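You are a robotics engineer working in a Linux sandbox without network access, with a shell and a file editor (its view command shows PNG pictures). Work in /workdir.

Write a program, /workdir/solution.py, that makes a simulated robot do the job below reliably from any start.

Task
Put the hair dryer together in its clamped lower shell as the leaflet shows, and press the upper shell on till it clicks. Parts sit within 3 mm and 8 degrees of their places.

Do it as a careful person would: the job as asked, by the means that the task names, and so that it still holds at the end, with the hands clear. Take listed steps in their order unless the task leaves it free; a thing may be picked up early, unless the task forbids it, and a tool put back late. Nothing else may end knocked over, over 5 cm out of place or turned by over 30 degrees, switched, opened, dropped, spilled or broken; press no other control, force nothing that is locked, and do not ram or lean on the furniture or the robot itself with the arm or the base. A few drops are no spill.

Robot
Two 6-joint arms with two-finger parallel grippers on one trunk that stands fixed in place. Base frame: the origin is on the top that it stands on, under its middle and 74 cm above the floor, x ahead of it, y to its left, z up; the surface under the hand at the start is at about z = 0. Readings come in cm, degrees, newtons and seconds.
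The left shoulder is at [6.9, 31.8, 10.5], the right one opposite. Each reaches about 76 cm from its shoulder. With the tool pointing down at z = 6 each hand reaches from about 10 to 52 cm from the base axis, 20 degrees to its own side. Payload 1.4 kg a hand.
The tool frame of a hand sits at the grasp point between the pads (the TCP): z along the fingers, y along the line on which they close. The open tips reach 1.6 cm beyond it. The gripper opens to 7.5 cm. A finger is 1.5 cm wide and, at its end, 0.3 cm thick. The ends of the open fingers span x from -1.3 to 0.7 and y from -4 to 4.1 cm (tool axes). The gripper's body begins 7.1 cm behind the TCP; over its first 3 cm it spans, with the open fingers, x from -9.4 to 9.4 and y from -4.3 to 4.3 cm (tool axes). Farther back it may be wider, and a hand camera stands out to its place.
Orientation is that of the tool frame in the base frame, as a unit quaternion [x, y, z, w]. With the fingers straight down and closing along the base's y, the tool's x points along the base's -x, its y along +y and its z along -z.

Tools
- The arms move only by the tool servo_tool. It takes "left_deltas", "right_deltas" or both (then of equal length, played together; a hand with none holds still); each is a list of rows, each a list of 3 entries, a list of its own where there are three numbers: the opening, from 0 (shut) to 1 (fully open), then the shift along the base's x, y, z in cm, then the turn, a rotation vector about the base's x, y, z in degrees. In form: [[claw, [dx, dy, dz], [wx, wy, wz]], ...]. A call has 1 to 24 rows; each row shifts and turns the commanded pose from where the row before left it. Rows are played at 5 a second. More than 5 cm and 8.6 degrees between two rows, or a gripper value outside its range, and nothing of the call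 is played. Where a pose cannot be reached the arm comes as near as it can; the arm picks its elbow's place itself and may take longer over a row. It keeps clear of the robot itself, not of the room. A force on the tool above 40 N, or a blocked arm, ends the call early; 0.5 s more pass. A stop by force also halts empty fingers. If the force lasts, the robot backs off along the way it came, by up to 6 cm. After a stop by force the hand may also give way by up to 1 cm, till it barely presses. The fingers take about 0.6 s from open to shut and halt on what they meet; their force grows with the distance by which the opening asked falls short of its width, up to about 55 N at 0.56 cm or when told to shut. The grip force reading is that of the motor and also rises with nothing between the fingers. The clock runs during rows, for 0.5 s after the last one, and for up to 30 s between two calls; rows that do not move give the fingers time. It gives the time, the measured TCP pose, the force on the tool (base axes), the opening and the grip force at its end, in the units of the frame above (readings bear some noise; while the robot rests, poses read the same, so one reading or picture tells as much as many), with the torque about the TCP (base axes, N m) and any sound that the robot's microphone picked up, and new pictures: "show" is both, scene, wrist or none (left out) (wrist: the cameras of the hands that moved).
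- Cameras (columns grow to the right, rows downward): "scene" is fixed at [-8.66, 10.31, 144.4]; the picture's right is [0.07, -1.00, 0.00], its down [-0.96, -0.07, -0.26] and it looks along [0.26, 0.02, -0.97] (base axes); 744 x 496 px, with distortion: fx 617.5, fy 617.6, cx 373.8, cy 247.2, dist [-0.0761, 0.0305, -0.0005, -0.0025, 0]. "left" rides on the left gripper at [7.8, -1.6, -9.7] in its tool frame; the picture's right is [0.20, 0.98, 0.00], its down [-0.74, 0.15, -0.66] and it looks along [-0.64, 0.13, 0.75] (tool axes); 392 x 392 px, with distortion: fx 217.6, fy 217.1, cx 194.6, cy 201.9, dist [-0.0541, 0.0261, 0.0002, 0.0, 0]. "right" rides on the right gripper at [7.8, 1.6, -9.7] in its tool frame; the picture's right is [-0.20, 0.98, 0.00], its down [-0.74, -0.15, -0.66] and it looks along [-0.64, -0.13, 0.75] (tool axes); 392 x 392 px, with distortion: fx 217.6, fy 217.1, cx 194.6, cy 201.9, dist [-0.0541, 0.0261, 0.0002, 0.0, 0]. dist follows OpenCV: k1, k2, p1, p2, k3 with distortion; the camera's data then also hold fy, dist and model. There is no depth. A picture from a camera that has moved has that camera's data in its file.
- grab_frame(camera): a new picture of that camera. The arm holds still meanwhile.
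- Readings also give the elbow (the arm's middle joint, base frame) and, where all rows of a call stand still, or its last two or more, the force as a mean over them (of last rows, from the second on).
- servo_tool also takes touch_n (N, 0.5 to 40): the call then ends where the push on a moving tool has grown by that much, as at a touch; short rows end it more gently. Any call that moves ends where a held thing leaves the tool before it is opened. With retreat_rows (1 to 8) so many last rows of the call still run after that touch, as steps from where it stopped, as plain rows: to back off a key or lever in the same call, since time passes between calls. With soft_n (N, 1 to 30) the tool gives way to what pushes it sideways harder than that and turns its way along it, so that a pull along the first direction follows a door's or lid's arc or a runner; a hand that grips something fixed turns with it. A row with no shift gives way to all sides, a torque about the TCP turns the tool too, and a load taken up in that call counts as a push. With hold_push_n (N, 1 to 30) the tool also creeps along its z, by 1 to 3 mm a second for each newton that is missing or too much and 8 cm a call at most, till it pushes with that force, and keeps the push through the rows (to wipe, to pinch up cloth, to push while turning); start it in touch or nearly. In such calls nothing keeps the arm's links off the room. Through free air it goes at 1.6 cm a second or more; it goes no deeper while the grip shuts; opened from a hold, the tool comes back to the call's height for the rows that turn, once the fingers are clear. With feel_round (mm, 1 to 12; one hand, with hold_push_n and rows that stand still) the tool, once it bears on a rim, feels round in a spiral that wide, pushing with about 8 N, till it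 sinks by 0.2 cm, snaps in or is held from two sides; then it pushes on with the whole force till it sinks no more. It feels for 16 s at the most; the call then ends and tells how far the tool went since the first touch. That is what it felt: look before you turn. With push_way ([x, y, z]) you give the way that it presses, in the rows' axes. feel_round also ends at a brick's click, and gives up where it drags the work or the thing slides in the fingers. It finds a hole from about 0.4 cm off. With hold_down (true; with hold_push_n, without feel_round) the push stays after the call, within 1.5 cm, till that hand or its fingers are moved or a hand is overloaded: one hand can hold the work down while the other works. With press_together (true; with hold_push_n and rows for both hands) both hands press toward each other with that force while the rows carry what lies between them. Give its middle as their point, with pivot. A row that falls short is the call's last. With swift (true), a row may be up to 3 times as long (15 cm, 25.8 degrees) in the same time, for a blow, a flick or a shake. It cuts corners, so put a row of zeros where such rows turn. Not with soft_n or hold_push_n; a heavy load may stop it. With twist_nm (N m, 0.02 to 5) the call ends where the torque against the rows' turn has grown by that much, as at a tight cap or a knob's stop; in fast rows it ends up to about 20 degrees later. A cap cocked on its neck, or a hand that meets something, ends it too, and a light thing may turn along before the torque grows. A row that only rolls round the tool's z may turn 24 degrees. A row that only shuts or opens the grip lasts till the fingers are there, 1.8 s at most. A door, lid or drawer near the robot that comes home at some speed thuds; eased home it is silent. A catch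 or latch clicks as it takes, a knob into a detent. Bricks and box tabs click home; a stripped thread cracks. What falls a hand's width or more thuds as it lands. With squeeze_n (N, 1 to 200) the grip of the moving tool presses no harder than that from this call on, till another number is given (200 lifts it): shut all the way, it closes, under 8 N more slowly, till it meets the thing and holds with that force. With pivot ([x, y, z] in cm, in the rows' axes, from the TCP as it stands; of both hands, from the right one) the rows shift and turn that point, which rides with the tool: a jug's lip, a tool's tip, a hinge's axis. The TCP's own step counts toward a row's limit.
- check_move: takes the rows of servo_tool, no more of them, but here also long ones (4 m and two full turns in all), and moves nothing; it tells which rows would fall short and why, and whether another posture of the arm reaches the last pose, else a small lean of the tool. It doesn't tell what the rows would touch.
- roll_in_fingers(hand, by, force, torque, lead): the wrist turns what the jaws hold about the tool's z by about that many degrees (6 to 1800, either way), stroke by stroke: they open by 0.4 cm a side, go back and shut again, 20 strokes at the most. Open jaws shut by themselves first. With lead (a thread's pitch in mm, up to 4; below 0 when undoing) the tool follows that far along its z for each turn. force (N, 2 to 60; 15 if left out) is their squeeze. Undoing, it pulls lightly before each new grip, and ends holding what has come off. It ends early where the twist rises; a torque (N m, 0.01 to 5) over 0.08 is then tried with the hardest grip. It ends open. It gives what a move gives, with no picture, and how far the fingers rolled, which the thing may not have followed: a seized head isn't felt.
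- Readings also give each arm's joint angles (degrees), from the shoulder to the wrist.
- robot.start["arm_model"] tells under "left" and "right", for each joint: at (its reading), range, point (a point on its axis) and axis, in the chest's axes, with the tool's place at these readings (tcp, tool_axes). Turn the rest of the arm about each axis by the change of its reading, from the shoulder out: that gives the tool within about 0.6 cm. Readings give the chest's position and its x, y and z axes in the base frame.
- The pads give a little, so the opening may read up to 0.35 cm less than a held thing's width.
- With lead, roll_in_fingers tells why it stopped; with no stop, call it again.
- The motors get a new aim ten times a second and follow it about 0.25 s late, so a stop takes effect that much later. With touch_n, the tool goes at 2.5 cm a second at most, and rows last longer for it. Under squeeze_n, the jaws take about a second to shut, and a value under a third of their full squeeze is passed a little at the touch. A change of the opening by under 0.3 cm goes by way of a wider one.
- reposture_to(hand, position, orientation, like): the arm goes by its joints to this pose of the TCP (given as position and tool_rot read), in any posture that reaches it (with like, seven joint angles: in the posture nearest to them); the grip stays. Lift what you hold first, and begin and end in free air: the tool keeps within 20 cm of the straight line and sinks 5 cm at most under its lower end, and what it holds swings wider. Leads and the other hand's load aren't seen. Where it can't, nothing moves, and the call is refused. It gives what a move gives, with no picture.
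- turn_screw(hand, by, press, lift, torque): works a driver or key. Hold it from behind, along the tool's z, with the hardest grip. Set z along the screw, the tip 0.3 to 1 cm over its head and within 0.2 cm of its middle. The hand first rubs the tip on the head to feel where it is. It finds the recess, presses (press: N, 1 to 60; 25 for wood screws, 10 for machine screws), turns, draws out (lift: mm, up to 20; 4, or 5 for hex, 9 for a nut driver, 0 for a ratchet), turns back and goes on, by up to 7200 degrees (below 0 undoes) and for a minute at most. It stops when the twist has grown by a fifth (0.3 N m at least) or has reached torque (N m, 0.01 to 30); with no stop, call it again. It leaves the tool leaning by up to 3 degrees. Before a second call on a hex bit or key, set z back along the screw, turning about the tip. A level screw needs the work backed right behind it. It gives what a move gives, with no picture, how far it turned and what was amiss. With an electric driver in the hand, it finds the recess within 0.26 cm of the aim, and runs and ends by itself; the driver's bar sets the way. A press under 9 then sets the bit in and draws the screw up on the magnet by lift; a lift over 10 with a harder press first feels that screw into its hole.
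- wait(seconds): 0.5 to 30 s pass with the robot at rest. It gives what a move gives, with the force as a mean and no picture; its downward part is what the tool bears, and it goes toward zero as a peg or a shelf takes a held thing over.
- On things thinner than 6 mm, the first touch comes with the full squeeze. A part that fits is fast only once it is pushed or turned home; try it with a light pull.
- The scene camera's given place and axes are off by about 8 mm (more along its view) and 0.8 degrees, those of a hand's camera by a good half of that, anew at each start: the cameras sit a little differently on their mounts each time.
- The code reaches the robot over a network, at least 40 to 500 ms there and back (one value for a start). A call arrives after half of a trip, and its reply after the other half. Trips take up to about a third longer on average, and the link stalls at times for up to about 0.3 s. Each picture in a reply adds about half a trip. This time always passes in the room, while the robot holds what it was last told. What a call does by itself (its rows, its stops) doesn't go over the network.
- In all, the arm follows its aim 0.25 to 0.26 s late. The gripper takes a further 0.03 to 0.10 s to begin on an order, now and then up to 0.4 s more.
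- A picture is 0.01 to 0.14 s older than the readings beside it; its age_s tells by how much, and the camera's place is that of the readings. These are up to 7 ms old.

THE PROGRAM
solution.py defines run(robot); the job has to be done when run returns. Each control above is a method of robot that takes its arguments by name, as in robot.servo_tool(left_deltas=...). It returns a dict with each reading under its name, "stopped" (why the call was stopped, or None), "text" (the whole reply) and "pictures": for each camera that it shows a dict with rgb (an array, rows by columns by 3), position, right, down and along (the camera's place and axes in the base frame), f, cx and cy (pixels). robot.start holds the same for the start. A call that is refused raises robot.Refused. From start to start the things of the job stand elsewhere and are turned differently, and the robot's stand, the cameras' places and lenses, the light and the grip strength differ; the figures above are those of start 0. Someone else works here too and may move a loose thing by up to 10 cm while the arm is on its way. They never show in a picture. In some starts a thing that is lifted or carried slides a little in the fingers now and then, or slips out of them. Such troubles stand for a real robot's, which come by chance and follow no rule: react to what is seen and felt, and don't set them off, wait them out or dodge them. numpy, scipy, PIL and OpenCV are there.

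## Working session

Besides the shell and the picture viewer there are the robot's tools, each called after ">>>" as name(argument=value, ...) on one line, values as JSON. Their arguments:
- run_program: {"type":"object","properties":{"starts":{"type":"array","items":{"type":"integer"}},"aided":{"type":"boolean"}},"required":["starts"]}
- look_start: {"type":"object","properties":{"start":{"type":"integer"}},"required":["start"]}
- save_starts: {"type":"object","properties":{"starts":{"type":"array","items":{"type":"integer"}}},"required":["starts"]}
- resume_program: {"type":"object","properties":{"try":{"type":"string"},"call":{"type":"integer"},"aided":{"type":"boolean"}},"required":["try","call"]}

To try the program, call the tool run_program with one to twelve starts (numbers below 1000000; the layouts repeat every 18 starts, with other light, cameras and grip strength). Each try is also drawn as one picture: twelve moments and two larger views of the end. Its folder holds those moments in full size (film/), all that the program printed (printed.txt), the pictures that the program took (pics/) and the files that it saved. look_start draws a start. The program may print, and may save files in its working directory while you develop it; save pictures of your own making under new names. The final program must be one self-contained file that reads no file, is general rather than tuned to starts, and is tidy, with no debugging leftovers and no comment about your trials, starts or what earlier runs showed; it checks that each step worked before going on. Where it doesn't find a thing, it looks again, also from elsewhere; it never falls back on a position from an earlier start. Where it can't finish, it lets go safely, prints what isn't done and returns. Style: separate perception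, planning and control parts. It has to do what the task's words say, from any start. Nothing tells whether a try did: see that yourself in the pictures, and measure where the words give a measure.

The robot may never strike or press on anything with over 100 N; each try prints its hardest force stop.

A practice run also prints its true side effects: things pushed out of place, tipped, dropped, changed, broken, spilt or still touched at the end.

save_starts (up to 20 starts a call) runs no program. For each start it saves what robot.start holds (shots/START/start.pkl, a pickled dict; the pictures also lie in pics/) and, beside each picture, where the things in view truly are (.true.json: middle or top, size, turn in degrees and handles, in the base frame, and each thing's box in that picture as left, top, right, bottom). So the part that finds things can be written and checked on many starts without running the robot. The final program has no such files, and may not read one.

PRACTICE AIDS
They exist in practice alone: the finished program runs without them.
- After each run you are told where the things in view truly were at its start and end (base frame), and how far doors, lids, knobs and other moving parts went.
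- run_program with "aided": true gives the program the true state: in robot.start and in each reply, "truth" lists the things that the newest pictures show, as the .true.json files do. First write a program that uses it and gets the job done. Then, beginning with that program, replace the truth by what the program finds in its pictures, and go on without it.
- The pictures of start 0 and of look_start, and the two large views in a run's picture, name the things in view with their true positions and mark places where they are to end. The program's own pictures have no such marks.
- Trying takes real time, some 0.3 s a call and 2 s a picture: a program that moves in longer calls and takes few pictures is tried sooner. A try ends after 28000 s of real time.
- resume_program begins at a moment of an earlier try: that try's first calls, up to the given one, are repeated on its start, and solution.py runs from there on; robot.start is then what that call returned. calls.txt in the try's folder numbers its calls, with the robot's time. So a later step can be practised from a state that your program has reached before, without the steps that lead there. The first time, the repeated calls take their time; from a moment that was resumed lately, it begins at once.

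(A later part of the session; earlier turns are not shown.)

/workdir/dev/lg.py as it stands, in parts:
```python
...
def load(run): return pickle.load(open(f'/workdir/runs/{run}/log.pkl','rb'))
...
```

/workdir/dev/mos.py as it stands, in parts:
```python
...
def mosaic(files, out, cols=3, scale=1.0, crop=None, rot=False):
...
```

```bash
cd /workdir && cat dev/vis.py dev/rig.py
```

```text
import cv2
from kin import *

def apply(T, P): return np.asarray(P, float) @ T[:3, :3].T + T[:3, 3]
def unit(v): return v / (np.linalg.norm(v, axis=-1, keepdims=True) + 1e-12)
def twist(x): return pose(Rot.from_rotvec(x[3:]).as_matrix(), x[:3])
def untwist(T): return np.r_[T[:3, 3], Rot.from_matrix(T[:3, :3]).as_rotvec()]

def loft(rings, colour, closed=False):
    """Solid through equally long convex or ring-shaped vertex loops."""
    rings = np.asarray(rings, float)
    n, m = rings.shape[:2]
    at = np.arange(n * m).reshape(n, m)
    a, b = (at, np.roll(at, -1, 0)) if closed else (at[:-1], at[1:])
    a1, b1 = np.roll(a, -1, 1), np.roll(b, -1, 1)
    F = [np.stack([a, a1, b1], -1).reshape(-1, 3), np.stack([a, b1, b], -1).reshape(-1, 3)]
    if not closed:
        strip = np.array([t for k in range(m // 2 - 1) for t in ([k, k + 1, m - 2 - k], [k, m - 2 - k, m - 1 - k])])
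        F += [at[0][strip[:, ::-1]], at[-1][strip]]
    V, F = rings.reshape(-1, 3), np.concatenate(F)
    if np.linalg.det(V[F]).sum() < 0:
        F = F[:, ::-1]
    return V, F, colour

def box(xs, ys, zs, colour):
    return loft([[(xs[i], ys[j], z) for i, j in ((0, 0), (1, 0), (1, 1), (0, 1))] for z in zs], colour)

def rod(profile, colour, n=24):
    """Solid of revolution about y; profile holds (y, radius)."""
    a = np.arange(n) * 2 * np.pi / n
    return loft([np.c_[r * np.cos(a), np.full(n, y), r * np.sin(a)] for y, r in profile], colour)

def tube(profile, colour, start=0, end=360, n=24):
    """Wall of revolution about y; profile holds (y, inner radius, outer radius)."""
    loop = np.array([(y, r) for y, r, _ in profile] + [(y, r) for y, _, r in profile[::-1]])
    full = end - start == 360
    angles = np.radians(np.linspace(start, end, n + (not full), endpoint=not full))
    return loft([np.c_[loop[:, 1] * np.cos(a), loop[:, 0], loop[:, 1] * np.sin(a)] for a in angles], colour, full)

def moved(solid, T): return apply(T, solid[0]), *solid[1:]

class Mesh:
    def __init__(self, solids, spacing=.25, blind=()):
        every = list(solids) + list(blind)
        starts = np.cumsum([0] + [len(s[0]) for s in every])
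        self.V = np.concatenate([s[0] for s in every])
        self.F = np.concatenate([s[1] + k for s, k in zip(every, starts)])
        self.colour = np.concatenate([np.tile(s[2], (len(s[1]), 1)) for s in every]).astype(float)
        tri = self.V[self.F]
        self.N = unit(np.cross(tri[:, 1] - tri[:, 0], tri[:, 2] - tri[:, 0]))
        half = np.sort(np.stack([self.F, np.roll(self.F, -1, 1)], -1).reshape(-1, 2))
        order = np.lexsort(half.T)
        ends, faces = half[order[::2]], (order // 3).reshape(-1, 2)
        bend = (self.N[faces[:, 0]] * self.N[faces[:, 1]]).sum(1)
        keep = (bend < .9999) & (ends[:, 0] < starts[len(solids)])
        ends, faces, bend = ends[keep], faces[keep], bend[keep]
        length = np.linalg.norm(self.V[ends[:, 1]] - self.V[ends[:, 0]], axis=1)
        count = np.where(length > .3 * spacing, np.ceil(length / spacing), 0).astype(int)
        edge = np.repeat(np.arange(len(ends)), count)
        self.share = ((np.arange(len(edge)) - np.repeat(np.cumsum(count) - count, count) + .5) / count[edge])[:, None]
        self.ends, self.faces, self.sharp = ends[edge], faces[edge], bend[edge] < .8
        a, b = self.V[self.ends[:, 0]], self.V[self.ends[:, 1]]
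        self.points, self.tangents, self.lengths = a + (b - a) * self.share, unit(b - a), (length / np.maximum(count, 1))[edge]

class Lens:
    def __init__(self, picture):
        self.f = np.array([picture['f'], picture.get('fy', picture['f'])])
        self.c = np.array([picture['cx'], picture['cy']])
        self.dist = np.array(picture.get('dist', np.zeros(5)), float)
        self.size = np.array(picture['rgb'].shape[1::-1])
    def _bend(self, x):
        k1, k2, p1, p2, k3 = self.dist
        r2 = np.minimum((x * x).sum(-1, keepdims=True), 2.5)
        xy = 2 * x[..., :1] * x[..., 1:]
        return x * (1 + r2 * (k1 + r2 * (k2 + r2 * k3))) + xy * [p1, p2] + (r2 + 2 * x * x) * [p2, p1]
    def project(self, P):
        return self._bend(P[..., :2] / np.maximum(P[..., 2:], .5)) * self.f + self.c
    def rays(self, uv):
        goal = x = (uv - self.c) / self.f
        for _ in range(5):
            x = x + goal - self._bend(x)
        return np.concatenate([x, np.ones_like(x[..., :1])], -1)
    def inside(self, uv, border=2):
        return ((uv >= border) & (uv <= self.size - 1 - border)).all(-1)

TABLE = np.array([190., 185., 150.])

def cast(rays, bodies, up):
    """Depth, shaded colour and body number that rays (z = 1) meet; bodies are (mesh, pose in the camera)."""
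    depth, colour, owner = np.full(len(rays), np.inf), np.tile(TABLE, (len(rays), 1)), np.full(len(rays), -1)
    tris, shades, owners = [], [], []
    for k, (mesh, T) in enumerate(bodies):
        tri, normal = apply(T, mesh.V)[mesh.F], mesh.N @ T[:3, :3].T
        front = ((normal * tri[:, 0]).sum(1) < -1e-4) & (tri[..., 2].max(1) > .5)
        tris.append(tri[front])
        shades.append(mesh.colour[front] * (.5 + .5 * np.clip(normal[front] @ up, -.3, 1))[:, None])
        owners.append(np.full(front.sum(), k))
    tris, shades, owners = np.concatenate(tris), np.concatenate(shades), np.concatenate(owners)
    flat = tris[..., :2] / np.maximum(tris[..., 2:], 1e-3)
    low, high = flat.min(1), flat.max(1)
    inverse = np.linalg.inv(tris.transpose(0, 2, 1)).astype(np.float32)
    cell = np.floor(rays[:, :2] / .16) @ [1, 1000]
    order = np.argsort(cell)
    for part in np.split(order, np.flatnonzero(np.diff(cell[order])) + 1) if len(rays) else ():
        near = np.flatnonzero(((low <= rays[part, :2].max(0)) & (high >= rays[part, :2].min(0))).all(1))
        if len(near):
            w = inverse[near] @ rays[part].T.astype(np.float32)
            closeness = np.where(w.min(1) >= -1e-6, w.sum(1), 0)
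            best, top = near[closeness.argmax(0)], closeness.max(0)
            hit = top > 0
            depth[part[hit]], colour[part[hit]], owner[part[hit]] = 1 / top[hit], shades[best[hit]], owners[best[hit]]
    return depth, colour, owner

class Outline:
    """The edge points of a mesh that a camera should see, with the colour step expected across each."""
    def __init__(self, lens, mesh, T, others, up, limit=900, least=14):
        eye = inv(T)[:3, 3]
        front = ((mesh.points - eye)[:, None] * mesh.N[mesh.faces]).sum(-1) < 0
        P = apply(T, mesh.points)
        pick = np.flatnonzero(((front[:, 0] != front[:, 1]) | mesh.sharp & front[:, 0]) & (P[:, 2] > 2) & lens.inside(lens.project(P), 3))
        if len(pick) > 3 * limit:
            pick = pick[np.linspace(0, len(pick) - 1, 3 * limit).astype(int)]
        self.lens, self.mesh, self.pick = lens, mesh, pick
        P, uv, normal, span = self.place(T)
        rays = np.concatenate([P / P[:, 2:], lens.rays(uv + 1.1 * normal), lens.rays(uv - 1.1 * normal)])
        depth, colour, owner = (v.reshape(3, len(pick), *v.shape[1:]) for v in cast(rays, [(mesh, T)] + list(others), up))
        step = colour[1] - colour[2]
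        hidden = ((owner > 0) & (depth < P[:, 2] - .15)).any(0) | (depth[0] < P[:, 2] - .06)
        keep = ~hidden & (np.linalg.norm(step, axis=1) > least) & (span > .6)
        self.pick, self.step, self.weight = pick[keep], step[keep], np.minimum(span[keep] / 3, 1.5)
        self.sides = colour[1:, keep]
    def place(self, T):
        P = apply(T, self.mesh.points[self.pick])
        uv = self.lens.project(P)
        along = (self.lens.project(P + .01 * self.mesh.tangents[self.pick] @ T[:3, :3].T) - uv) * 100
        return P, uv, unit(along[:, ::-1] * [1, -1]), np.linalg.norm(along, axis=1) * self.mesh.lengths[self.pick]
    def strengths(self, image, uv, normal, reach, pitch=.5):
        offsets = np.arange(-reach - pitch, reach + 1.01 * pitch, pitch)
        at = uv[:, None] + np.r_[offsets - .5, offsets + .5][:, None] * normal[:, None]
        values = sum(sample(image, at + k * (normal[:, None, ::-1] * [1, -1])) for k in (-.8, .8)) / 2
        slope = values[:, len(offsets):] - values[:, :len(offsets)]
        return offsets, (slope * unit(self.step)[:, None]).sum(-1)
    def match(self, image, T, reach):
        """Per point: where along its normal the picture has such an edge, and how far that is to be trusted."""
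        P, uv, normal, _ = self.place(T)
        offsets, s = self.strengths(image, uv, normal, reach)
        a, b, c = s[:, :-2], s[:, 1:-1], s[:, 2:]
        wanted = .25 * np.linalg.norm(self.step, axis=1)[:, None]
        clear = np.clip(b / wanted, 0, 1.5)
        merit = np.where((b >= a) & (b > c) & (b > 2.5), clear * np.exp(-.5 * (offsets[1:-1] / reach) ** 2), 0)
        k = np.arange(len(s)), merit.argmax(1)
        found = offsets[1:-1][k[1]] + .25 * (a[k] - c[k]) / np.minimum(a[k] - 2 * b[k] + c[k], -1e-6)
        trust = (merit[k] > .15) * np.clip(b[k] / 14, 0, 1) * np.minimum(1, 2 * clear[k]) * self.weight
        return uv + np.clip(found, -reach, reach)[:, None] * normal, normal, trust

def sample(image, uv):
    uv = uv.astype(np.float32)
    return cv2.remap(image, uv[..., 0], uv[..., 1], cv2.INTER_LINEAR, borderMode=cv2.BORDER_REPLICATE)

def jacobian(lens, T, points, normal):
    P = apply(T, points)
    g = normal * lens.f / P[:, 2:]
    g = np.c_[g, -(g * P[:, :2]).sum(1) / P[:, 2]] @ T[:3, :3]
    return np.c_[g, np.cross(points, g)]
from vis import *
from ex import XC as MOUNT
DEG = np.pi / 180

def gravity_torques(h, q):
    fr, _ = frames(h, q)
    total, moment, out = 0, np.zeros(3), []
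    for (R, p), link, mass, axis in zip(fr[::-1], LINKS[::-1], (.8, .4, .4, 1., 1.5, 0), (2, 0, 1, 1, 1, 2)):
        total, moment = total + mass, moment + mass * (p + R @ link / 2)
        out.append(np.cross(moment - total * p, [0, 0, -.0981]) @ R[:, axis])
    return np.array(out[::-1])

class Belief:
    def __init__(self):
        self.x, self.P, self.at, self.origin, self.parent, self.q, self.way, self.load = np.zeros(0), np.zeros((0, 0)), {}, {}, {}, {}, {}, {}
        for h in BASE:
            self.put((h, 'offset'), np.diag(np.full(6, 1.5) ** 2))
            self.put((h, 'sag'), np.diag(np.array([0, .1, .1, .5, .5, .5]) ** 2))
            self.put((h, 'play'), np.diag(np.full(6, .15) ** 2))
            self.put((h, 'slack'), np.diag(np.full(6, .08) ** 2))
            self.put((h, 'mount'), np.diag(np.array([.5, .5, .7, .6 * DEG, .6 * DEG, .6 * DEG]) ** 2))
    def put(self, key, cov):
        if key not in self.at:
            self.at[key] = np.arange(len(self.x), len(self.x) + len(cov))
            self.x, self.P = np.pad(self.x, (0, len(cov))), np.pad(self.P, (0, len(cov)))
        i = self.at[key]
        self.x[i], self.P[i], self.P[:, i] = 0, 0, 0
        self.P[np.ix_(i, i)] = cov
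    def set_body(self, name, T, sigma, parent=None):
        """sigma: cm and degrees along the parent's axes."""
        turn = np.kron(np.eye(2), T[:3, :3].T) * (np.array(sigma) * [1, 1, 1, DEG, DEG, DEG])
        self.put(name, turn @ turn.T)
        self.origin[name], self.parent[name] = T, parent
    def read_arm(self, h, q):
        if h in self.q:
            change = q - self.q[h]
            self.way[h] = np.clip(self.way[h] + change / .2, -1, 1)
            i, keep = self.at[h, 'slack'], np.exp(-abs(change) / 6 - abs(change).max() / 30)
            self.x[i] *= keep
            self.P[i] *= keep[:, None]
            self.P[:, i] *= keep
            self.P[i, i] += .08 ** 2 * (1 - keep ** 2)
        else:
            self.way[h] = np.zeros(6)
        self.q[h], self.load[h] = q, gravity_torques(h, q)
    def error(self, h, x, load, way):
        return x[self.at[h, 'offset']] + x[self.at[h, 'sag']] * load + x[self.at[h, 'play']] * way + x[self.at[h, 'slack']]
    def tool(self, h, x=None):
        return fk(h, self.q[h] + self.error(h, self.x if x is None else x, self.load[h], self.way[h]))
    def mount(self, h, x=None):
        return MOUNT[h] @ twist((self.x if x is None else x)[self.at[h, 'mount']])
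    def camera(self, h, x=None):
        return self.tool(h, x) @ self.mount(h, x)
    def local(self, name, x=None):
        return self.origin[name] @ twist((self.x if x is None else x)[self.at[name]])
    def body(self, name, x=None):
        return self.local(name, x) if self.parent[name] is None else self.tool(self.parent[name], x) @ self.local(name, x)
    def keys(self, *names):
        arms = {self.parent.get(n, n) for n in names} - {None}
        return np.concatenate([i for k, i in self.at.items() if k in names or k[0] in arms])
    def linear(self, relation, keys):
        T = relation(self.x)
        G, back = np.zeros((6, len(self.x))), inv(T)
        for i in keys:
            x = self.x.copy()
            x[i] += 1e-4
            D = back @ relation(x)
            G[:, i] = np.r_[D[:3, 3], D[2, 1], D[0, 2], D[1, 0]] * 1e4
        return T, G
    def absorb(self, relation, keys, seen, H, b):
        start = self.x
        for _ in range(2):
            T, G = self.linear(relation, keys)
            gain = self.P @ G.T @ np.linalg.inv(np.eye(6) + H @ G @ self.P @ G.T)
            self.x = start + gain @ (b - H @ (untwist(inv(seen) @ T) - G @ (self.x - start)))
        self.P = self.P - gain @ H @ G @ self.P
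        self.P = (self.P + self.P.T) / 2

def shift_search(image, outline, T, radius, blur):
    """Best score and picture shift of an outline."""
    _, uv, normal, _ = outline.place(T)
    k = np.linspace(0, len(uv) - 1, min(len(uv), 250)).astype(int)
    pitch = max(1., blur)
    line = np.arange(-np.ceil(radius / pitch), np.ceil(radius / pitch) + 1) * pitch
    shifts = np.stack(np.meshgrid(line, line), -1).reshape(-1, 2)
    at = uv[k, None] + shifts
    slope = sample(image, at + blur * normal[k, None]) - sample(image, at - blur * normal[k, None])
    step = outline.step[k]
    hit = np.clip((slope * unit(step)[:, None]).sum(-1) / (.4 * np.linalg.norm(step, axis=1)[:, None]), -.3, 1)
    score = outline.weight[k] @ hit / outline.weight[k].sum() - .04 * (shifts ** 2).sum(1) / radius ** 2
    return score.max(), shifts[score.argmax()]

def refine(image, lens, mesh, others, up, T0, S, T=None, radius=0, mask=None):
    """Fit a mesh's pose in the camera, given a prior (T0, S). Returns the pose, its information and the share of edges found."""
    T = T0 if T is None else T
    outline = Outline(lens, mesh, T, others, up)
    if len(outline.pick) < 12: return None
    def step(goal, normal, trust, scale, T):
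        points = mesh.points[outline.pick]
        for _ in range(3):
            r = ((goal - lens.project(apply(T, points))) * normal).sum(1)
            w = trust / (1 + (r / scale) ** 2) / max(.5, scale) ** 2
            J = jacobian(lens, T, points, normal)
            H, b = J.T @ (J * w[:, None]), J.T @ (w * r)
            d = np.linalg.solve(S @ H + np.eye(6), S @ b + untwist(inv(T) @ T0))
            T, r = T @ twist(d), r - J @ d
        return T, H, b - H @ d, r
    reaches = [2.5, 2, 1.5]
    if radius > 2:
        blur = 1. if radius < 9 else 2.
        _, shift = shift_search(cv2.GaussianBlur(image, (0, 0), blur / 2), outline, T, radius, blur)
        _, uv, normal, _ = outline.place(T)
        T = step(uv + shift, normal, outline.weight, 3, T)[0]
        reaches = [4, 3] + reaches if radius > 5 else reaches
    for k, reach in enumerate(reaches):
        if k == len(reaches) - 2 or k == 0 and radius > 2:
            outline = Outline(lens, mesh, T, others, up)
            if len(outline.pick) < 12: return None
        goal, normal, trust = outline.match(image, T, reach)
        if mask is not None:
            u=np.clip(goal.round().astype(int),0,391); ok=~mask[u[:,1],u[:,0]]; trust=trust*ok; outline.weight=outline.weight*ok
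        T, H, b, r = step(goal, normal, trust, max(.45, reach / 3.3), T)
    found = (np.minimum(1.5 * trust, outline.weight) * (abs(r) < .8)).sum()
    return T, H, b, found / (outline.weight.sum() + 1e-9), found

def soften(H, b, floor):
    """Allow for what all edges of one picture get wrong together."""
    K = np.linalg.inv(np.eye(6) + H @ np.diag(np.square(floor)))
    return K @ H, K @ b

def spread(lens, mesh, T, S):
    points = mesh.V[::max(1, len(mesh.V) // 20)]
    points = points[lens.inside(lens.project(apply(T, points)), 0)]
    if not len(points): return 0
    J = np.concatenate([jacobian(lens, T, points, np.tile(n, (len(points), 1))) for n in np.eye(2)])
    return np.sqrt(((J @ S) * J).sum(1).mean())
```

```bash
cd /workdir && cat dev/models.py dev/dbg.py dev/lg.py dev/mos.py; cat tmp/e1.py; cat solution.py
```

```text
from vis import *
BLACK, RIB, BLUE, ORANGE, CHROME = (42, 42, 42), (135, 135, 135), (75, 112, 140), (200, 90, 45), (150, 150, 148)
FIX = dict(px0=-17.6, px1=4.8, py0=-6.1, py1=13.4, pz=.6, az=4.8, R=4., r=3., wall=.3, y0=-4.6, y1=2.3, y2=4.8, r1=3.05, y2b=6.5, y3=11.4, y4=12.4,
           ribR=3.35, ribr=2.35, rw=.2, b0=-4.4, b1=-3.6, b2=-3.1, b3=-2.5, b4=-2.0, b5=2.3, b6=5.4, b7=11.2, b8=11.5, b9=12.2,
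           hw=1.7, hwall=.25, hx=-16.5, hz0=3.2, hzf=3.5, hz1=4.8, k0=-5.7, k1=-8., k2=-10.3, k3=-13., kx=.8, ky=1.2, cx=.65, cy=1., kw=.2, kz=4.2,
           sx=-15.6, sy=.6, sz=4.6, ny=.6, nz=4.1, ox0=-14., ox1=-12., oy0=1.7, oy1=3., oz=3.8, qx0=2.9, qx1=4.2, qy0=8.3, qy1=10., qz=3.6)
def fixture(p):
    globals().update(p)
    A = pose(p=(0, 0, az)); half = lambda prof, c: moved(tube(prof, c, 180, 360, 14), A)
    S = [box((px0, px1), (py0, py1), (0, pz), BLUE)]
    S += [half([(y, a - wall, a) for y, a in ((y0, R), (y1, R), (y2, r1), (y2b, r), (y3, r))], BLACK)]
    S += [half([(b - rw / 2, ribR, R - wall), (b + rw / 2, ribR, R - wall)], RIB) for b in (b0, b1, b2, b3, b4, b5)]
    S += [half([(b - rw / 2, ribr, r - wall), (b + rw / 2, ribr, r - wall)], RIB) for b in (b6, b7, b8, b9)]
    S += [box((hx, -R + .2), (-hw + hwall, hw - hwall), (hz0, hzf), BLACK)]
    for s in (1, -1):
        S += [box((hx, -R + .1), (s * (hw - hwall), s * hw), (hz0, hz1), BLACK), box((hx, hx + hwall), (s * ny, s * (hw - hwall)), (hzf, hz1), BLACK),
              box((sx - rw / 2, sx + rw / 2), (s * sy, s * (hw - hwall)), (hzf, sz), RIB),
              box((ox0, ox1), (s * oy0, s * oy1), (pz, oz), ORANGE), box((s * qx0, s * qx1), (qy0, qy1), (pz, qz), ORANGE)]
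    S += [box((hx, hx + hwall), (-ny, ny), (hzf, nz), BLACK)]
    for k, a, b in ((k0, kx, ky), (k1, kx, ky), (k2, kx, ky), (k3, cx, cy)):
        ring = lambda e, z: [(k + i * (a + e), j * (b + e), z) for i, j in ((-1, -1), (1, -1), (1, 1), (-1, 1))]
        S += [loft([ring(0, hzf), ring(0, kz), ring(kw, kz), ring(kw, hzf)], RIB, True)]
    return S, [half([(y3, r - wall, r), (y4, r - wall, r)], (90, 90, 90))]
from lg import *
from vis import *
def overlay(rgb, layers, sc=3, crop=None, gamma=.7):
    im=cv2.resize((255*(np.clip(rgb,0,255)/255.)**gamma).astype(np.uint8),None,fx=sc,fy=sc,interpolation=cv2.INTER_CUBIC)
    for uv,col in layers:
        for u in uv: cv2.circle(im,tuple(int(v) for v in ((u+.5)*sc-.5)*16),10,col,-1,cv2.LINE_AA,4)
    if crop is not None:
        x0,y0,x1,y1=[int(max(0,v)*sc) for v in crop]; im=im[y0:y1,x0:x1]
    return np.ascontiguousarray(im)
def render(lens,bodies,up):
    uv=np.stack(np.meshgrid(np.arange(lens.size[0]),np.arange(lens.size[1])),-1).reshape(-1,2).astype(float)
    return cast(lens.rays(uv),bodies,up)[1].reshape(lens.size[1],lens.size[0],3).astype(np.uint8)
def fingermask(L,h):
    g=np.percentile([r['pictures'][c]['rgb'].mean(2) for i,c,r in pics(L,None,h) if r[h+'_opening']>7.4],85,axis=0)
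    m=(g<85); m[:140]=0
    return cv2.dilate(m.astype(np.uint8),np.ones((9,9)))>0
def bundle(views, build, P, free, reaches, log=True, prior=.3):
    """views: dicts with image, lens, T (object in camera), up, mask, optional others; fits the views' poses and the free dimensions."""
    P=dict(P); P0=dict(P)
    for reach in reaches:
        S,B=build(P); mesh=Mesh(S,blind=B); dV=[]
        for k in free:
            a,b=build({**P,k:P[k]+1e-3}); dV.append((np.concatenate([s[0] for s in list(a)+list(b)])-mesh.V)/1e-3)
        dV=np.array(dV).reshape(len(free),len(mesh.V),3); n=len(free)
        for v in views:
            o=Outline(v['lens'],mesh,v['T'],v.get('others',[]),v['up']); goal,nrm,tr=o.match(v['image'],v['T'],reach)
            u=np.clip(goal.round().astype(int),0,391); tr=tr*~v['mask'][u[:,1],u[:,0]]
            e=mesh.ends[o.pick]; sh=mesh.share[o.pick]
            v['m']=(mesh.points[o.pick],dV[:,e[:,0]]*(1-sh)+dV[:,e[:,1]]*sh,goal,nrm,tr)
        d=np.zeros(n)
        for it in range(4):
            H=np.eye(n)/prior**2; g=-(d+np.array([P[k]-P0[k] for k in free]))/prior**2; keep=[]; rs=[]
            for v in views:
                X,dX,goal,nrm,tr=v['m']; X=X+np.einsum('k,kij->ij',d,dX)
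                r=((goal-v['lens'].project(apply(v['T'],X)))*nrm).sum(1); w=tr/(1+(r/max(.4,reach/4))**2)
                J=jacobian(v['lens'],v['T'],X,nrm); K=np.einsum('ij,kij->ik',J[:,:3],dX)
                W=v.get('info',np.diag([1,1,1,400,400,400.])); e=untwist(inv(v['T'])@v['T0'])
                A=J.T@(J*w[:,None])+W; C=J.T@(K*w[:,None]); b=J.T@(w*r)+W@e; Ai=np.linalg.inv(A)
                H+=K.T@(K*w[:,None])-C.T@Ai@C; g+=K.T@(w*r)-C.T@Ai@b; keep.append((Ai,C,b)); rs.append(r[tr>.2]); v['H']=A; v['r']=r
            s=np.linalg.solve(H,g) if n else d; d=d+s
            for v,(Ai,C,b) in zip(views,keep): v['T']=v['T']@twist(Ai@(b-C@s))
        for k,x in zip(free,d): P[k]=round(float(P[k]+x),3)
        rs=np.concatenate(rs)
        if log: print('reach',reach,'n',len(rs),'mad',np.median(abs(rs)).round(3),'rms',rs.std().round(3))
    return P
import pickle, sys
from kin import *
from mos import mosaic
np.set_printoptions(precision=3, suppress=True, linewidth=170)
def load(run): return pickle.load(open(f'/workdir/runs/{run}/log.pkl','rb'))
def pics(L, tag=None, h=None):
    return [(i, c, r) for i, r in enumerate(L) for c in r.get('pictures', {}) if c != 'scene' and (tag is None or r.get('tag') == tag) and h in (None, c)]
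import sys
from PIL import Image, ImageDraw
def mosaic(files, out, cols=3, scale=1.0, crop=None, rot=False):
    ims=[]
    for f in files:
        im=Image.open(f).convert('RGB') if isinstance(f,str) else Image.fromarray(f)
        if crop: im=im.crop(crop)
        if rot: im=im.rotate(180)
        im=im.resize((int(im.width*scale),int(im.height*scale)),Image.BICUBIC)
        if isinstance(f,str): ImageDraw.Draw(im).text((3,3),f.split('/')[-1],fill=(255,255,0))
        ims.append(im)
    w=max(i.width for i in ims); h=max(i.height for i in ims)
    W=Image.new('RGB',(w*cols,h*((len(ims)+cols-1)//cols)))
    for i,im in enumerate(ims): W.paste(im,((i%cols)*w,(i//cols)*h))
    W.save(out)
import sys,time; sys.path.insert(0,'dev')
from dbg import *
from models import *
from rig import *
P,_=pickle.load(open('tmp/fix3.pkl','rb')); S_,B_=fixture(P); mesh=Mesh(S_,blind=B_)
for run in ('004_start10','005_start2','005_start3'):
    L=load(run); B=Belief(); n=[t for t in L[0]['truth'] if t['name']=='nozzle grille'][0]['centre']
    B.set_body('fixture',pose(p=(n[0]+9,n[1]-19.6,0)),[.1,.1,.02,.02,.02,.05]); M={h:fingermask(L,h) for h in BASE}; views=[]
    for i,r in enumerate(L):
        for h in BASE:
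            if h+'_position' in r: B.read_arm(h,ik(h,read_T(h,r)))
        if r.get('tag')=='fix':
            for h,p in r['pictures'].items():
                rel=lambda x: inv(B.camera(h,x))@B.body('fixture',x); keys=B.keys(h,'fixture')
                t=time.time(); T0,G=B.linear(rel,keys); S=G@B.P@G.T; lens=Lens(p); rad=2.5*spread(lens,mesh,T0,S)
                im=p['rgb'].astype(np.float32)
                T,H,b,share,n=refine(im,lens,mesh,[],B.camera(h)[2,:3],T0,S,radius=rad,mask=M[h])
                e=untwist(inv(T0)@T); H2,b2=soften(H,b,[.015]*3+[.05*DEG]*3); B.absorb(rel,keys,T,H2,b2)
                if run!='004_start10' or i%6==0: print(i,h,'rad %.1f share %.2f n %d'%(rad,share,n),e[:3].round(2),(e[3:]/DEG).round(2),'chi',(e@np.linalg.solve(S,e)).round(1),round(time.time()-t,2))
    for k,i in B.at.items():
        if k[1]!='slack': print(k,(B.x[i]*([1,1,1,57.3,57.3,57.3] if k[1] in('mount','i') else 1)).round(2),np.sqrt(np.diag(B.P)[i]).round(2))
    pickle.dump(B,open(f'tmp/B_{run}.pkl','wb'))
import sys; sys.path.insert(0, '/workdir/dev')
from ex import *
def run(robot):
    e = Ex(robot); rng = np.random.default_rng(2)
    n = np.array(e.truth['nozzle grille']['centre']); off = n-[31.5, 39, 3]
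    L = e.truth['leaflet']; e.leaf = (*L['centre'][:2], L['yaw'])
    park = {'left': pose(rz(35)@ry(-8)@DOWN, [26, 48, 15]), 'right': pose(ry(-8)@DOWN, [34, -28, 15])}
    def tour(h, tgts, k, dist, tag, zmin=9, pitch=(-15,35)):
        views = []
        for tgt in tgts:
            m = 0
            for it in range(3000):
                yaw = -110+220*(m+rng.uniform())/k if it < 2000 else rng.uniform(-110,110)
                T = e.view(h, np.array(tgt), rng.uniform(*dist), yaw, rng.uniform(*pitch), rng.uniform(-30,30))
                if margin(ik(h,T))>3 and e.clear(h,T,zmin)>0 and (GP@T[:3,:3].T+T[:3,3])[:,1].min() > -40+off[1] and np.hypot(*(T[:2,3]-BASE[h][:2])) > 18:
                    views.append(T); m += 1
                    if m == k: break
        while views:
            q = ik(h, e.cmd[h]); i = int(np.argmin([abs(ik(h,T)-q).max() for T in views]))
            e.goto(h, views.pop(i), zmin, show='wrist', tag=tag)
    try:
        for h in ('left', 'right'):
            e.goto(h, park[h])
            for c in (1, .66, .33, 0): e.play(h, [], claw=c, still=4, show='wrist', tag='grip')
            e.play(h, [], claw=1, still=3)
        for h in ('left', 'right'):
            if h == 'left': tour(h, [np.array([36,21,3])+off], 8, (16,26), 'fix'); tour(h, [np.array([36,44,2])+off], 4, (22,28), 'rack')
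            else: tour(h, [np.array([36,19,3])+off], 6, (20,32), 'fix', pitch=(0,60))
            for name in ('speed switch', 'heat switch', 'cool-air button', 'capacitor', 'upper dryer shell'):
                if name not in e.truth: continue
                c = np.array(e.truth[name]['centre'])
                if (h == 'left') != (c[1] > -3): continue
                if 'shell' in name: tour(h, [c], 8, (22,30), name, 6)
                else: tour(h, [c], 4, (12,15), name, 7)
            e.goto(h, park[h])
        c = np.array([30, 4, 22.])
        e.goto('left', pose(rz(-45)@ry(-40)@DOWN, c+[0,0,-3]), claw=.5)
        for yaw in (-110, -70, -30, 10, 50, 100):
            e.goto('left', pose(rz(-45)@ry(-40)@rz(yaw)@DOWN, c+[0,0,-3]))
            r = e.goto('right', e.view('right', c, 22, 0, 75, 0, (0,-.42)), show='wrist', tag='other')
    finally:
        e.save()
```

View /workdir/start0/pics/000_scene.png

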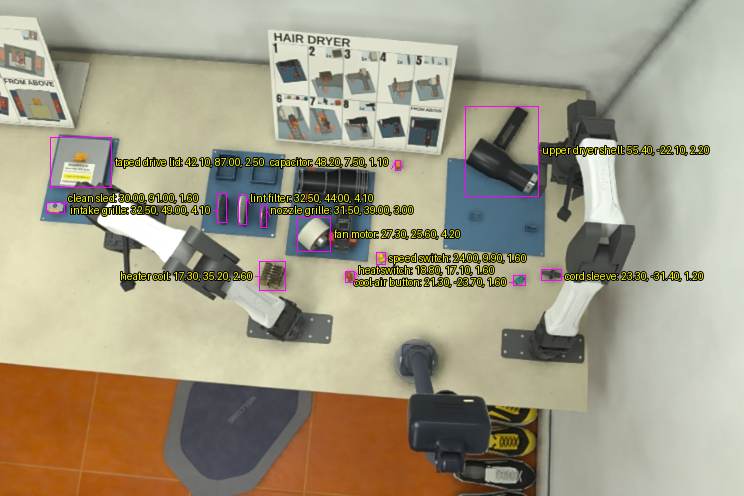

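View /workdir/tmp/leaf.png

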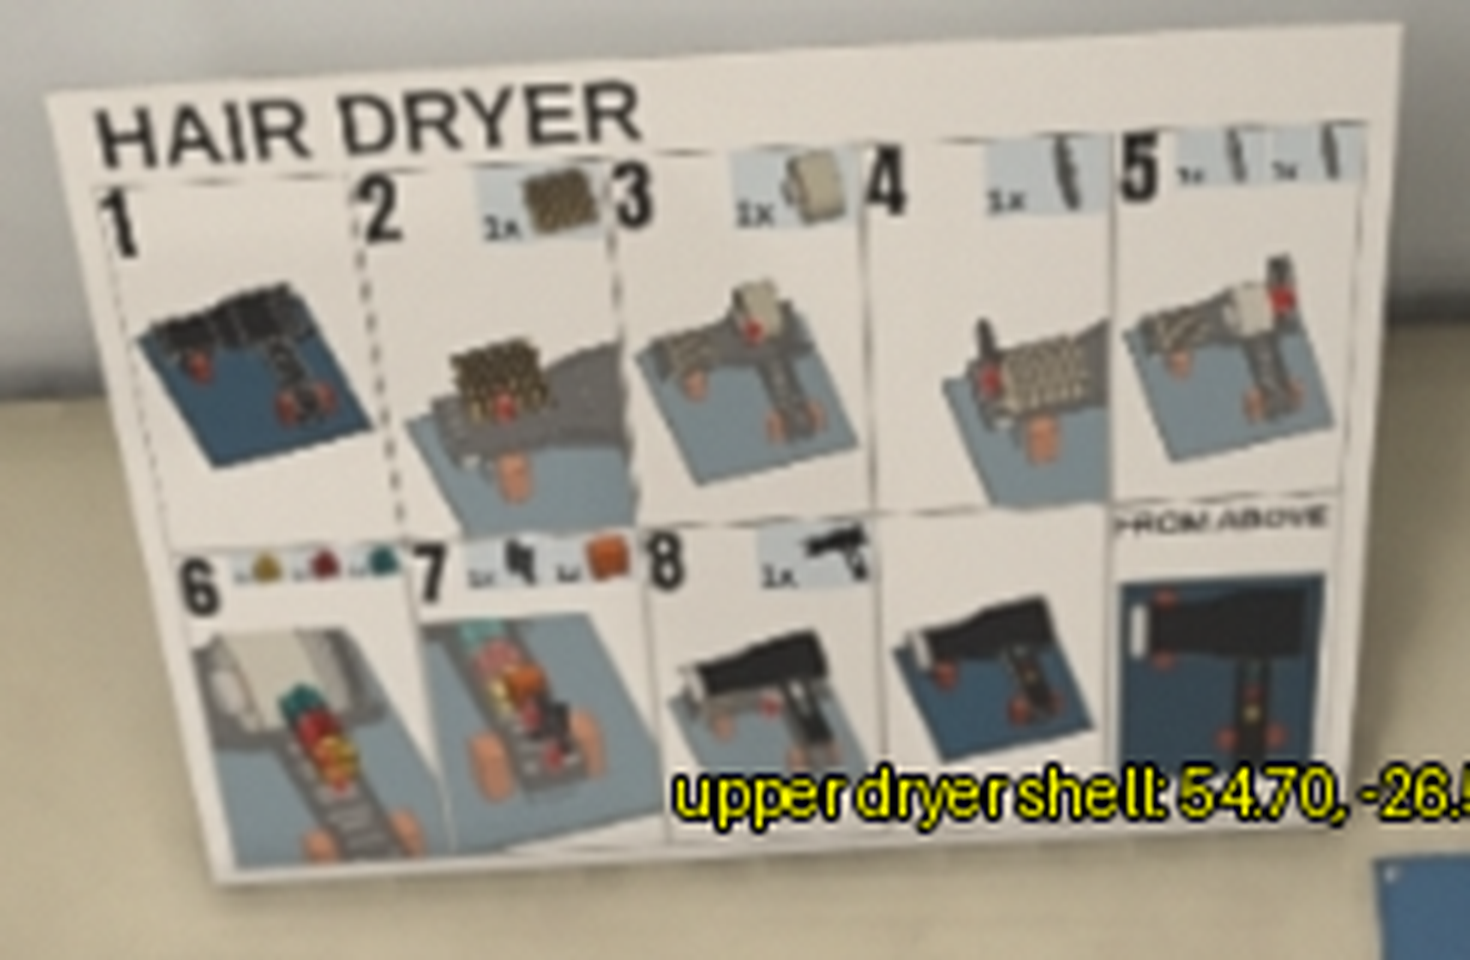

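```bash
cd /workdir && ls runs/* | head -60; cat runs/004_start10/calls.txt | head -20; python -c "
import pickle
L=pickle.load(open('runs/004_start10/log.pkl','rb'))
print(L[5]['text']); print({k:v for k,v in L[5].items() if k not in ('pictures','text','truth','cmd')})
for t in L[0]['truth']: print(t)
"
```

```text
runs/002_start1:
pics

runs/003_start4:
calls.txt
film
film.png
log.pkl
pics
printed.txt
solution.py

runs/004_start10:
calls.txt
film
film.png
log.pkl
pics
printed.txt
solution.py

runs/005_start2:
calls.txt
film
film.png
log.pkl
pics
printed.txt
solution.py

runs/005_start3:
calls.txt
film
film.png
log.pkl
pics
printed.txt
solution.py
1 2.7 s servo_tool
2 4.3 s servo_tool
3 6.4 s servo_tool
4 8.4 s servo_tool
5 10.4 s servo_tool
6 12.2 s servo_tool
7 14.2 s servo_tool
8 16.5 s servo_tool
9 18.1 s servo_tool
10 20.1 s servo_tool
11 22.1 s servo_tool
12 24.1 s servo_tool
13 26.1 s servo_tool
14 28.4 s servo_tool
15 31.0 s servo_tool
16 33.3 s servo_tool
17 35.1 s servo_tool
18 37.3 s servo_tool
19 39.1 s servo_tool
20 41.1 s servo_tool
t: 10.4
left_position: [25.9, 52.07, 14.83]
left_tool_rot: [-0.302, 0.951, 0.02, 0.061]
left_force: [1.0, 1.1, 0.2]
left_mean force: [1.35, 1.03, 1.06]
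left_torque: [0.0, 0.07, 0.02]
left_opening: 0.4
left_grasp_force: 0.0
left_joint angles: [-47.0, 8.4, 0.0, 89.4, 74.9, 88.5, -11.8]
left_elbow: [10.25, 34.35, 36.36]
right_position: [39.72, -29.6, 12.56]
right_tool_rot: [0.001, 1.0, 0.004, -0.013]
right_force: [0.6, 0.2, 0.4]
right_mean force: [0.08, -0.04, -0.08]
right_torque: [0.01, 0.04, 0.03]
right_opening: 7.5
right_grasp_force: 0.1
right_joint angles: [0.4, 26.1, 0.0, 72.6, 82.8, 89.6, 0.6]
right_elbow: [19.84, -29.97, 34.22]
left joints allow a turn about the tool's z of: [110.0, -140.0]
chest position: [0.0, -0.0, 10.51]
chest axes: [[1.0, 0.0, 0.0], [0.0, 1.0, 0.0], [0.0, 0.0, 1.0]]
{'stopped': None, 't': 10.4, 'left_position': [25.9, 52.07, 14.83], 'left_tool_rot': [-0.302, 0.951, 0.02, 0.061], 'left_force': [1.0, 1.1, 0.2], 'left_mean force': [1.35, 1.03, 1.06], 'left_torque': [0.0, 0.07, 0.02], 'left_opening': 0.4, 'left_grasp_force': 0.0, 'left_joint angles': [-47.0, 8.4, 0.0, 89.4, 74.9, 88.5, -11.8], 'left_elbow': [10.25, 34.35, 36.36], 'right_position': [39.72, -29.6, 12.56], 'right_tool_rot': [0.001, 1.0, 0.004, -0.013], 'right_force': [0.6, 0.2, 0.4], 'right_mean force': [0.08, -0.04, -0.08], 'right_torque': [0.01, 0.04, 0.03], 'right_opening': 7.5, 'right_grasp_force': 0.1, 'right_joint angles': [0.4, 26.1, 0.0, 72.6, 82.8, 89.6, 0.6], 'right_elbow': [19.84, -29.97, 34.22], "left joints allow a turn about the tool's z of": [110.0, -140.0], 'chest position': [0.0, -0.0, 10.51], 'chest axes': [[1.0, 0.0, 0.0], [0.0, 1.0, 0.0], [0.0, 0.0, 1.0]], 'tag': 'grip'}
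{'name': 'nozzle grille', 'centre': [26.5, 44.0, 3.0], 'size': [0.4, 5.2, 5.2], 'yaw': -90.0, 'tilt': 0, 'foot_top_z': [0.4, 5.6]}
{'name': 'lint filter', 'centre': [27.5, 49.0, 4.1], 'size': [0.4, 7.2, 7.2], 'yaw': -90.0, 'tilt': 0, 'foot_top_z': [0.5, 7.7]}
{'name': 'intake grille', 'centre': [27.5, 54.0, 4.1], 'size': [0.4, 7.2, 7.2], 'yaw': -90.0, 'tilt': 0, 'foot_top_z': [0.5, 7.7]}
{'name': 'heater coil', 'centre': [12.1, 46.7, 2.6], 'size': [5.4, 5.2, 5.2], 'yaw': -170.0, 'tilt': 0, 'foot_top_z': [0.0, 5.2]}
{'name': 'fan motor', 'centre': [30.1, 64.2, 3.6], 'size': [5.4, 7.2, 7.2], 'yaw': -117.0, 'tilt': 0, 'foot_top_z': [0.0, 7.2]}
{'name': 'cool-air button', 'centre': [20.2, 15.9, 1.6], 'size': [2.2, 1.4, 3.1], 'yaw': 132.0, 'tilt': 0, 'foot_top_z': [0.0, 3.1]}
{'name': 'heat switch', 'centre': [24.3, 4.3, 1.6], 'size': [2.2, 1.4, 3.1], 'yaw': 63.0, 'tilt': 0, 'foot_top_z': [0.0, 3.1]}
{'name': 'speed switch', 'centre': [40.7, 8.8, 1.6], 'size': [2.2, 1.4, 3.1], 'yaw': 62.0, 'tilt': 0, 'foot_top_z': [0.0, 3.1]}
{'name': 'capacitor', 'centre': [31.9, -23.8, 1.4], 'size': [1.8, 1.1, 2.1], 'yaw': -20.0, 'tilt': 0, 'foot_top_z': [0.3, 2.4]}
{'name': 'cord sleeve', 'centre': [16.8, -20.2, 1.2], 'size': [2.2, 4.6, 2.4], 'yaw': 153.0, 'tilt': 0, 'foot_top_z': [0.0, 2.4]}
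{'name': 'upper dryer shell', 'centre': [54.6, -13.0, 2.1], 'size': [17.4, 20.5, 3.9], 'yaw': 99.0, 'tilt': 1, 'foot_top_z': [0.0, 4.2]}
{'name': 'leaflet', 'centre': [57.5, 23.4, 13.3], 'size': [42.0, 19.3, 26.5], 'yaw': -91.0, 'tilt': 0, 'foot_top_z': [0.0, 26.5]}
```

>>> save_starts(starts=[18,19,20,21,22,23,27])

```text
shots/18: start.pkl, pics/000_scene.true.json, pics/000_right.true.json, pics/000_left.true.json
shots/19: start.pkl, pics/000_scene.true.json, pics/000_right.true.json, pics/000_left.true.json
shots/20: start.pkl, pics/000_scene.true.json, pics/000_right.true.json, pics/000_left.true.json
shots/21: start.pkl, pics/000_scene.true.json, pics/000_right.true.json, pics/000_left.true.json
shots/22: start.pkl, pics/000_scene.true.json, pics/000_right.true.json, pics/000_left.true.json
shots/23: start.pkl, pics/000_scene.true.json, pics/000_right.true.json, pics/000_left.true.json
shots/27: start.pkl, pics/000_scene.true.json, pics/000_right.true.json, pics/000_left.true.json
```

```bash
cd /workdir && cat > tmp/t0.py <<'E'
import json,glob,sys
def truth(s):
    d={}
    for f in glob.glob(f'shots/{s}/pics/*.true.json'):
        j=json.load(open(f))
        for t in (j if isinstance(j,list) else j.get('things',j)): d[t['name']]=t
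    return d
names=['nozzle grille','heater coil','fan motor','cool-air button','heat switch','speed switch','capacitor','cord sleeve','upper dryer shell','leaflet']
for s in list(range(24))+[27]:
    d=truth(s)
    print(s,' | '.join('%s %s y%d t%d'%(n[:4],','.join('%.0f'%v for v in d[n]['centre'][:2]),d[n]['yaw'],d[n].get('tilt',0)) if n in d else n[:4]+' -' for n in names))
E
python tmp/t0.py; cat shots/0/pics/000_scene.true.json | head -30
```

```text
0 nozz 32,39 y-90 t0 | heat 17,35 y167 t0 | fan  27,26 y53 t0 | cool 21,-24 y-49 t0 | heat 19,17 y27 t0 | spee 24,10 y33 t0 | capa 48,8 y-162 t0 | cord 23,-31 y174 t0 | uppe 55,-22 y62 t1 | leaf -
1 nozz 32,39 y-90 t0 | heat 16,38 y138 t0 | fan  29,27 y-23 t0 | cool 43,5 y-141 t0 | heat 18,14 y125 t0 | spee 36,2 y19 t0 | capa 39,9 y-75 t0 | cord 28,-32 y-160 t0 | uppe 55,-26 y99 t0 | leaf -
2 nozz 26,34 y-90 t0 | heat 34,51 y93 t4 | fan  15,18 y154 t0 | cool 29,2 y125 t0 | heat 38,1 y-99 t0 | spee 8,-2 y-122 t0 | capa 25,-26 y141 t0 | cord 12,-13 y119 t0 | uppe 46,-29 y92 t0 | leaf 54,15 y-96 t0
3 nozz 32,29 y-90 t0 | heat 59,39 y-152 t0 | fan  35,48 y-72 t0 | cool 41,1 y32 t0 | heat 15,-42 y168 t0 | spee 55,-14 y51 t0 | capa 45,-7 y-20 t0 | cord 41,-45 y-86 t0 | uppe 40,-26 y-90 t0 | leaf 60,11 y-91 t0
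4 nozz 32,39 y-90 t0 | heat 44,62 y-125 t0 | fan  24,56 y-176 t0 | cool 8,8 y179 t0 | heat 19,1 y45 t0 | spee 56,-16 y-6 t0 | capa 41,3 y-29 t0 | cord 33,-33 y-83 t0 | uppe 40,-16 y-90 t0 | leaf -
5 nozz 32,39 y-90 t0 | heat 21,58 y-60 t0 | fan  59,55 y96 t0 | cool 28,7 y131 t0 | heat 28,-31 y138 t11 | spee 41,10 y-124 t0 | capa 31,26 y-91 t0 | cord 15,-17 y-29 t0 | uppe 41,-17 y-89 t0 | leaf -
6 nozz 32,39 y-90 t0 | heat 33,27 y177 t0 | fan  45,57 y40 t0 | cool 32,-36 y-142 t0 | heat 18,22 y-144 t0 | spee 28,-34 y-160 t0 | capa 38,8 y-71 t0 | cord 16,-29 y107 t0 | uppe 52,-19 y-4 t2 | leaf -
7 nozz 26,34 y-90 t0 | heat 24,24 y8 t0 | fan  26,55 y-74 t0 | cool 17,2 y151 t0 | heat 26,-38 y-163 t0 | spee 20,-12 y179 t0 | capa 43,-35 y-82 t0 | cord 35,2 y-66 t0 | uppe 49,-19 y-95 t1 | leaf 56,16 y-88 t0
8 nozz 32,39 y-90 t0 | heat 58,52 y-144 t0 | fan  16,24 y-25 t0 | cool 19,5 y-31 t0 | heat 49,8 y-74 t0 | spee - | capa 28,-33 y134 t0 | cord 24,-14 y134 t0 | uppe 49,-22 y15 t0 | leaf -
9 nozz 21,2 y0 t0 | heat 16,23 y65 t0 | fan  23,-13 y96 t0 | cool 59,-17 y-42 t0 | heat 45,-15 y-133 t0 | spee 55,0 y4 t0 | capa 62,10 y115 t0 | cord 56,18 y39 t0 | uppe 85,15 y136 t0 | leaf 43,34 y-3 t0
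10 nozz 26,44 y-90 t0 | heat 12,47 y-170 t0 | fan  30,64 y-117 t0 | cool 20,16 y132 t0 | heat 24,4 y63 t0 | spee 41,9 y62 t0 | capa 32,-24 y-20 t0 | cord 17,-20 y153 t0 | uppe 55,-13 y99 t1 | leaf 58,23 y-91 t0
11 nozz 26,44 y-90 t0 | heat 21,63 y-4 t0 | fan  32,68 y-96 t0 | cool 33,5 y65 t0 | heat 37,5 y8 t0 | spee 45,28 y-129 t0 | capa 32,-17 y-101 t0 | cord 32,10 y-153 t0 | uppe 51,-12 y-74 t1 | leaf -
12 nozz 32,39 y-90 t0 | heat 56,49 y-82 t0 | fan  44,51 y-90 t0 | cool 34,8 y-17 t0 | heat 40,9 y33 t0 | spee 44,5 y-107 t0 | capa 18,12 y-29 t0 | cord 18,-15 y160 t0 | uppe 50,-18 y-3 t2 | leaf -
13 nozz 26,29 y-90 t0 | heat 28,15 y124 t0 | fan  17,44 y-65 t0 | cool 17,-22 y71 t0 | heat 16,-1 y173 t0 | spee 16,-27 y-41 t0 | capa 41,-38 y94 t0 | cord 16,-35 y-141 t0 | uppe 35,-26 y-90 t0 | leaf 56,19 y-94 t0
14 nozz 32,39 y-90 t0 | heat 31,34 y-63 t11 | fan  47,62 y-112 t0 | cool 37,2 y-44 t0 | heat 22,-26 y-40 t0 | spee 48,-1 y-2 t0 | capa 39,10 y148 t0 | cord 42,-36 y63 t0 | uppe 53,-20 y79 t0 | leaf -
15 nozz 32,39 y-90 t0 | heat 50,18 y64 t66 | fan  26,59 y-161 t0 | cool 17,-8 y38 t0 | heat 45,-14 y-101 t0 | spee - | capa 26,-16 y-69 t0 | cord 25,3 y-118 t0 | uppe 51,-29 y94 t0 | leaf 62,17 y-90 t0
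16 nozz 26,34 y-90 t0 | heat 24,24 y-132 t0 | fan  16,49 y1 t0 | cool 19,-28 y151 t0 | heat 23,3 y-21 t0 | spee - | capa 41,5 y-28 t0 | cord - | uppe 35,-20 y-90 t0 | leaf 57,12 y-87 t0
17 nozz 32,39 y-90 t0 | heat 47,5 y-129 t0 | fan  27,27 y-107 t0 | cool - | heat 35,8 y-57 t0 | spee 16,4 y124 t0 | capa - | cord 23,-21 y148 t0 | uppe 57,-24 y-34 t0 | leaf 63,18 y-90 t0
18 nozz 32,39 y-90 t0 | heat 17,35 y167 t0 | fan  27,26 y53 t0 | cool 21,-24 y-49 t0 | heat 19,17 y27 t0 | spee 24,10 y33 t0 | capa 48,8 y-162 t0 | cord - | uppe 55,-22 y62 t1 | leaf -
19 nozz 32,39 y-90 t0 | heat 16,38 y138 t0 | fan  29,27 y-23 t0 | cool - | heat 18,14 y125 t0 | spee 36,2 y19 t0 | capa - | cord 28,-32 y-160 t0 | uppe 55,-26 y99 t0 | leaf -
20 nozz 26,34 y-90 t0 | heat 34,51 y93 t4 | fan  15,18 y154 t0 | cool - | heat - | spee 8,-2 y-122 t0 | capa 25,-26 y141 t0 | cord 12,-13 y119 t0 | uppe 46,-29 y92 t0 | leaf 54,15 y-96 t0
21 nozz 32,29 y-90 t0 | heat 59,39 y-152 t0 | fan  35,48 y-72 t0 | cool 41,1 y32 t0 | heat 15,-42 y168 t0 | spee 55,-14 y51 t0 | capa 45,-7 y-20 t0 | cord 41,-45 y-86 t0 | uppe 40,-26 y-90 t0 | leaf 60,11 y-91 t0
22 nozz 32,39 y-90 t0 | heat 44,62 y-125 t0 | fan  24,56 y-176 t0 | cool 8,8 y179 t0 | heat 19,1 y45 t0 | spee 56,-16 y-6 t0 | capa - | cord 33,-33 y-83 t0 | uppe 40,-16 y-90 t0 | leaf -
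23 nozz 32,39 y-90 t0 | heat 21,58 y-60 t0 | fan  59,55 y96 t0 | cool 28,7 y131 t0 | heat 28,-31 y138 t11 | spee 41,10 y-124 t0 | capa 31,26 y-91 t0 | cord 15,-17 y-29 t0 | uppe 41,-17 y-89 t0 | leaf -
27 nozz 21,2 y0 t0 | heat 16,23 y65 t0 | fan  23,-13 y96 t0 | cool 59,-17 y-42 t0 | heat 45,-15 y-133 t0 | spee 55,0 y4 t0 | capa 62,10 y115 t0 | cord 56,18 y39 t0 | uppe 85,15 y136 t0 | leaf 43,34 y-3 t0
{"time_s": 0.0, "things": [{"name": "nozzle grille", "centre": [31.5, 39.0, 3.0], "size": [0.4, 5.2, 5.2], "yaw": -90.0, "tilt": 0, "foot_top_z": [0.4, 5.6], "box": [260, 205, 266, 227]}, {"name": "lint filter", "centre": [32.5, 44.0, 4.1], "size": [0.4, 7.2, 7.2], "yaw": -90.0, "tilt": 0, "foot_top_z": [0.5, 7.7], "box": [238, 195, 246, 224]}, {"name": "intake grille", "centre": [32.5, 49.0, 4.1], "size": [0.4, 7.2, 7.2], "yaw": -90.0, "tilt": 0, "foot_top_z": [0.5, 7.7], "box": [217, 193, 226, 222]}, {"name": "heater coil", "centre": [17.3, 35.2, 2.6], "size": [5.4, 5.2, 5.2], "yaw": 167.0, "tilt": 0, "foot_top_z": [0.0, 5.2], "box": [259, 261, 285, 290]}, {"name": "fan motor", "centre": [27.3, 25.6, 4.2], "size": [5.4, 7.2, 7.2], "yaw": 53.0, "tilt": 0, "foot_top_z": [0.6, 7.8], "box": [297, 217, 330, 251]}, {"name": "cool-air button", "centre": [21.3, -23.7, 1.6], "size": [2.2, 1.4, 3.1], "yaw": -49.0, "tilt": 0, "foot_top_z": [0.0, 3.1], "box": [513, 275, 525, 285]}, {"name": "heat switch", "centre": [18.8, 17.1, 1.6], "size": [2.2, 1.4, 3.1], "yaw": 27.0, "tilt": 0, "foot_top_z": [0.0, 3.1], "box": [345, 271, 354, 282]}, {"name": "speed switch", "centre": [24.0, 9.9, 1.6], "size": [2.2, 1.4, 3.1], "yaw": 33.0, "tilt": 0, "foot_top_z": [0.0, 3.1], "box": [376, 252, 385, 264]}, {"name": "capacitor", "centre": [48.2, 7.5, 1.1], "size": [1.8, 1.1, 2.1], "yaw": -162.0, "tilt":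 0, "foot_top_z": [0.0, 2.1], "box": [395, 160, 400, 170]}, {"name": "cord sleeve", "centre": [23.3, -31.4, 1.2], "size": [2.2, 4.6, 2.4], "yaw": 174.0, "tilt": 0, "foot_top_z": [0.0, 2.4], "box": [541, 269, 561, 280]}, {"name": "upper dryer shell", "centre": [55.4, -22.1, 2.2], "size": [17.4, 20.5, 3.9], "yaw": 62.0, "tilt": 1, "foot_top_z": [0.0, 4.4], "box": [465, 106, 538, 196]}, {"name": "clean sled", "centre": [30.0, 91.0, 1.6], "size": [4.2, 2.4, 0.6], "yaw": -90.0, "tilt": 0, "foot_top_z": [1.3, 1.9], "box": [46, 202, 64, 213]}, {"name": "taped drive lid", "centre": [42.1, 87.0, 2.5], "size": [13.2, 13.0, 2.3], "yaw": -90.0, "tilt": 0, "foot_top_z": [1.3, 3.6], "box": [50, 137, 111, 187]}]}
```

```bash
cd /workdir && rm -f tmp/a.png tmp/b.png && python -c "
import sys; sys.path.insert(0,'dev')
from mos import mosaic
mosaic([f'shots/{s}/pics/000_scene.png' for s in (3,21,9,27,15,13)],'tmp/a.png',cols=2)"
```

```text
(no output)
```

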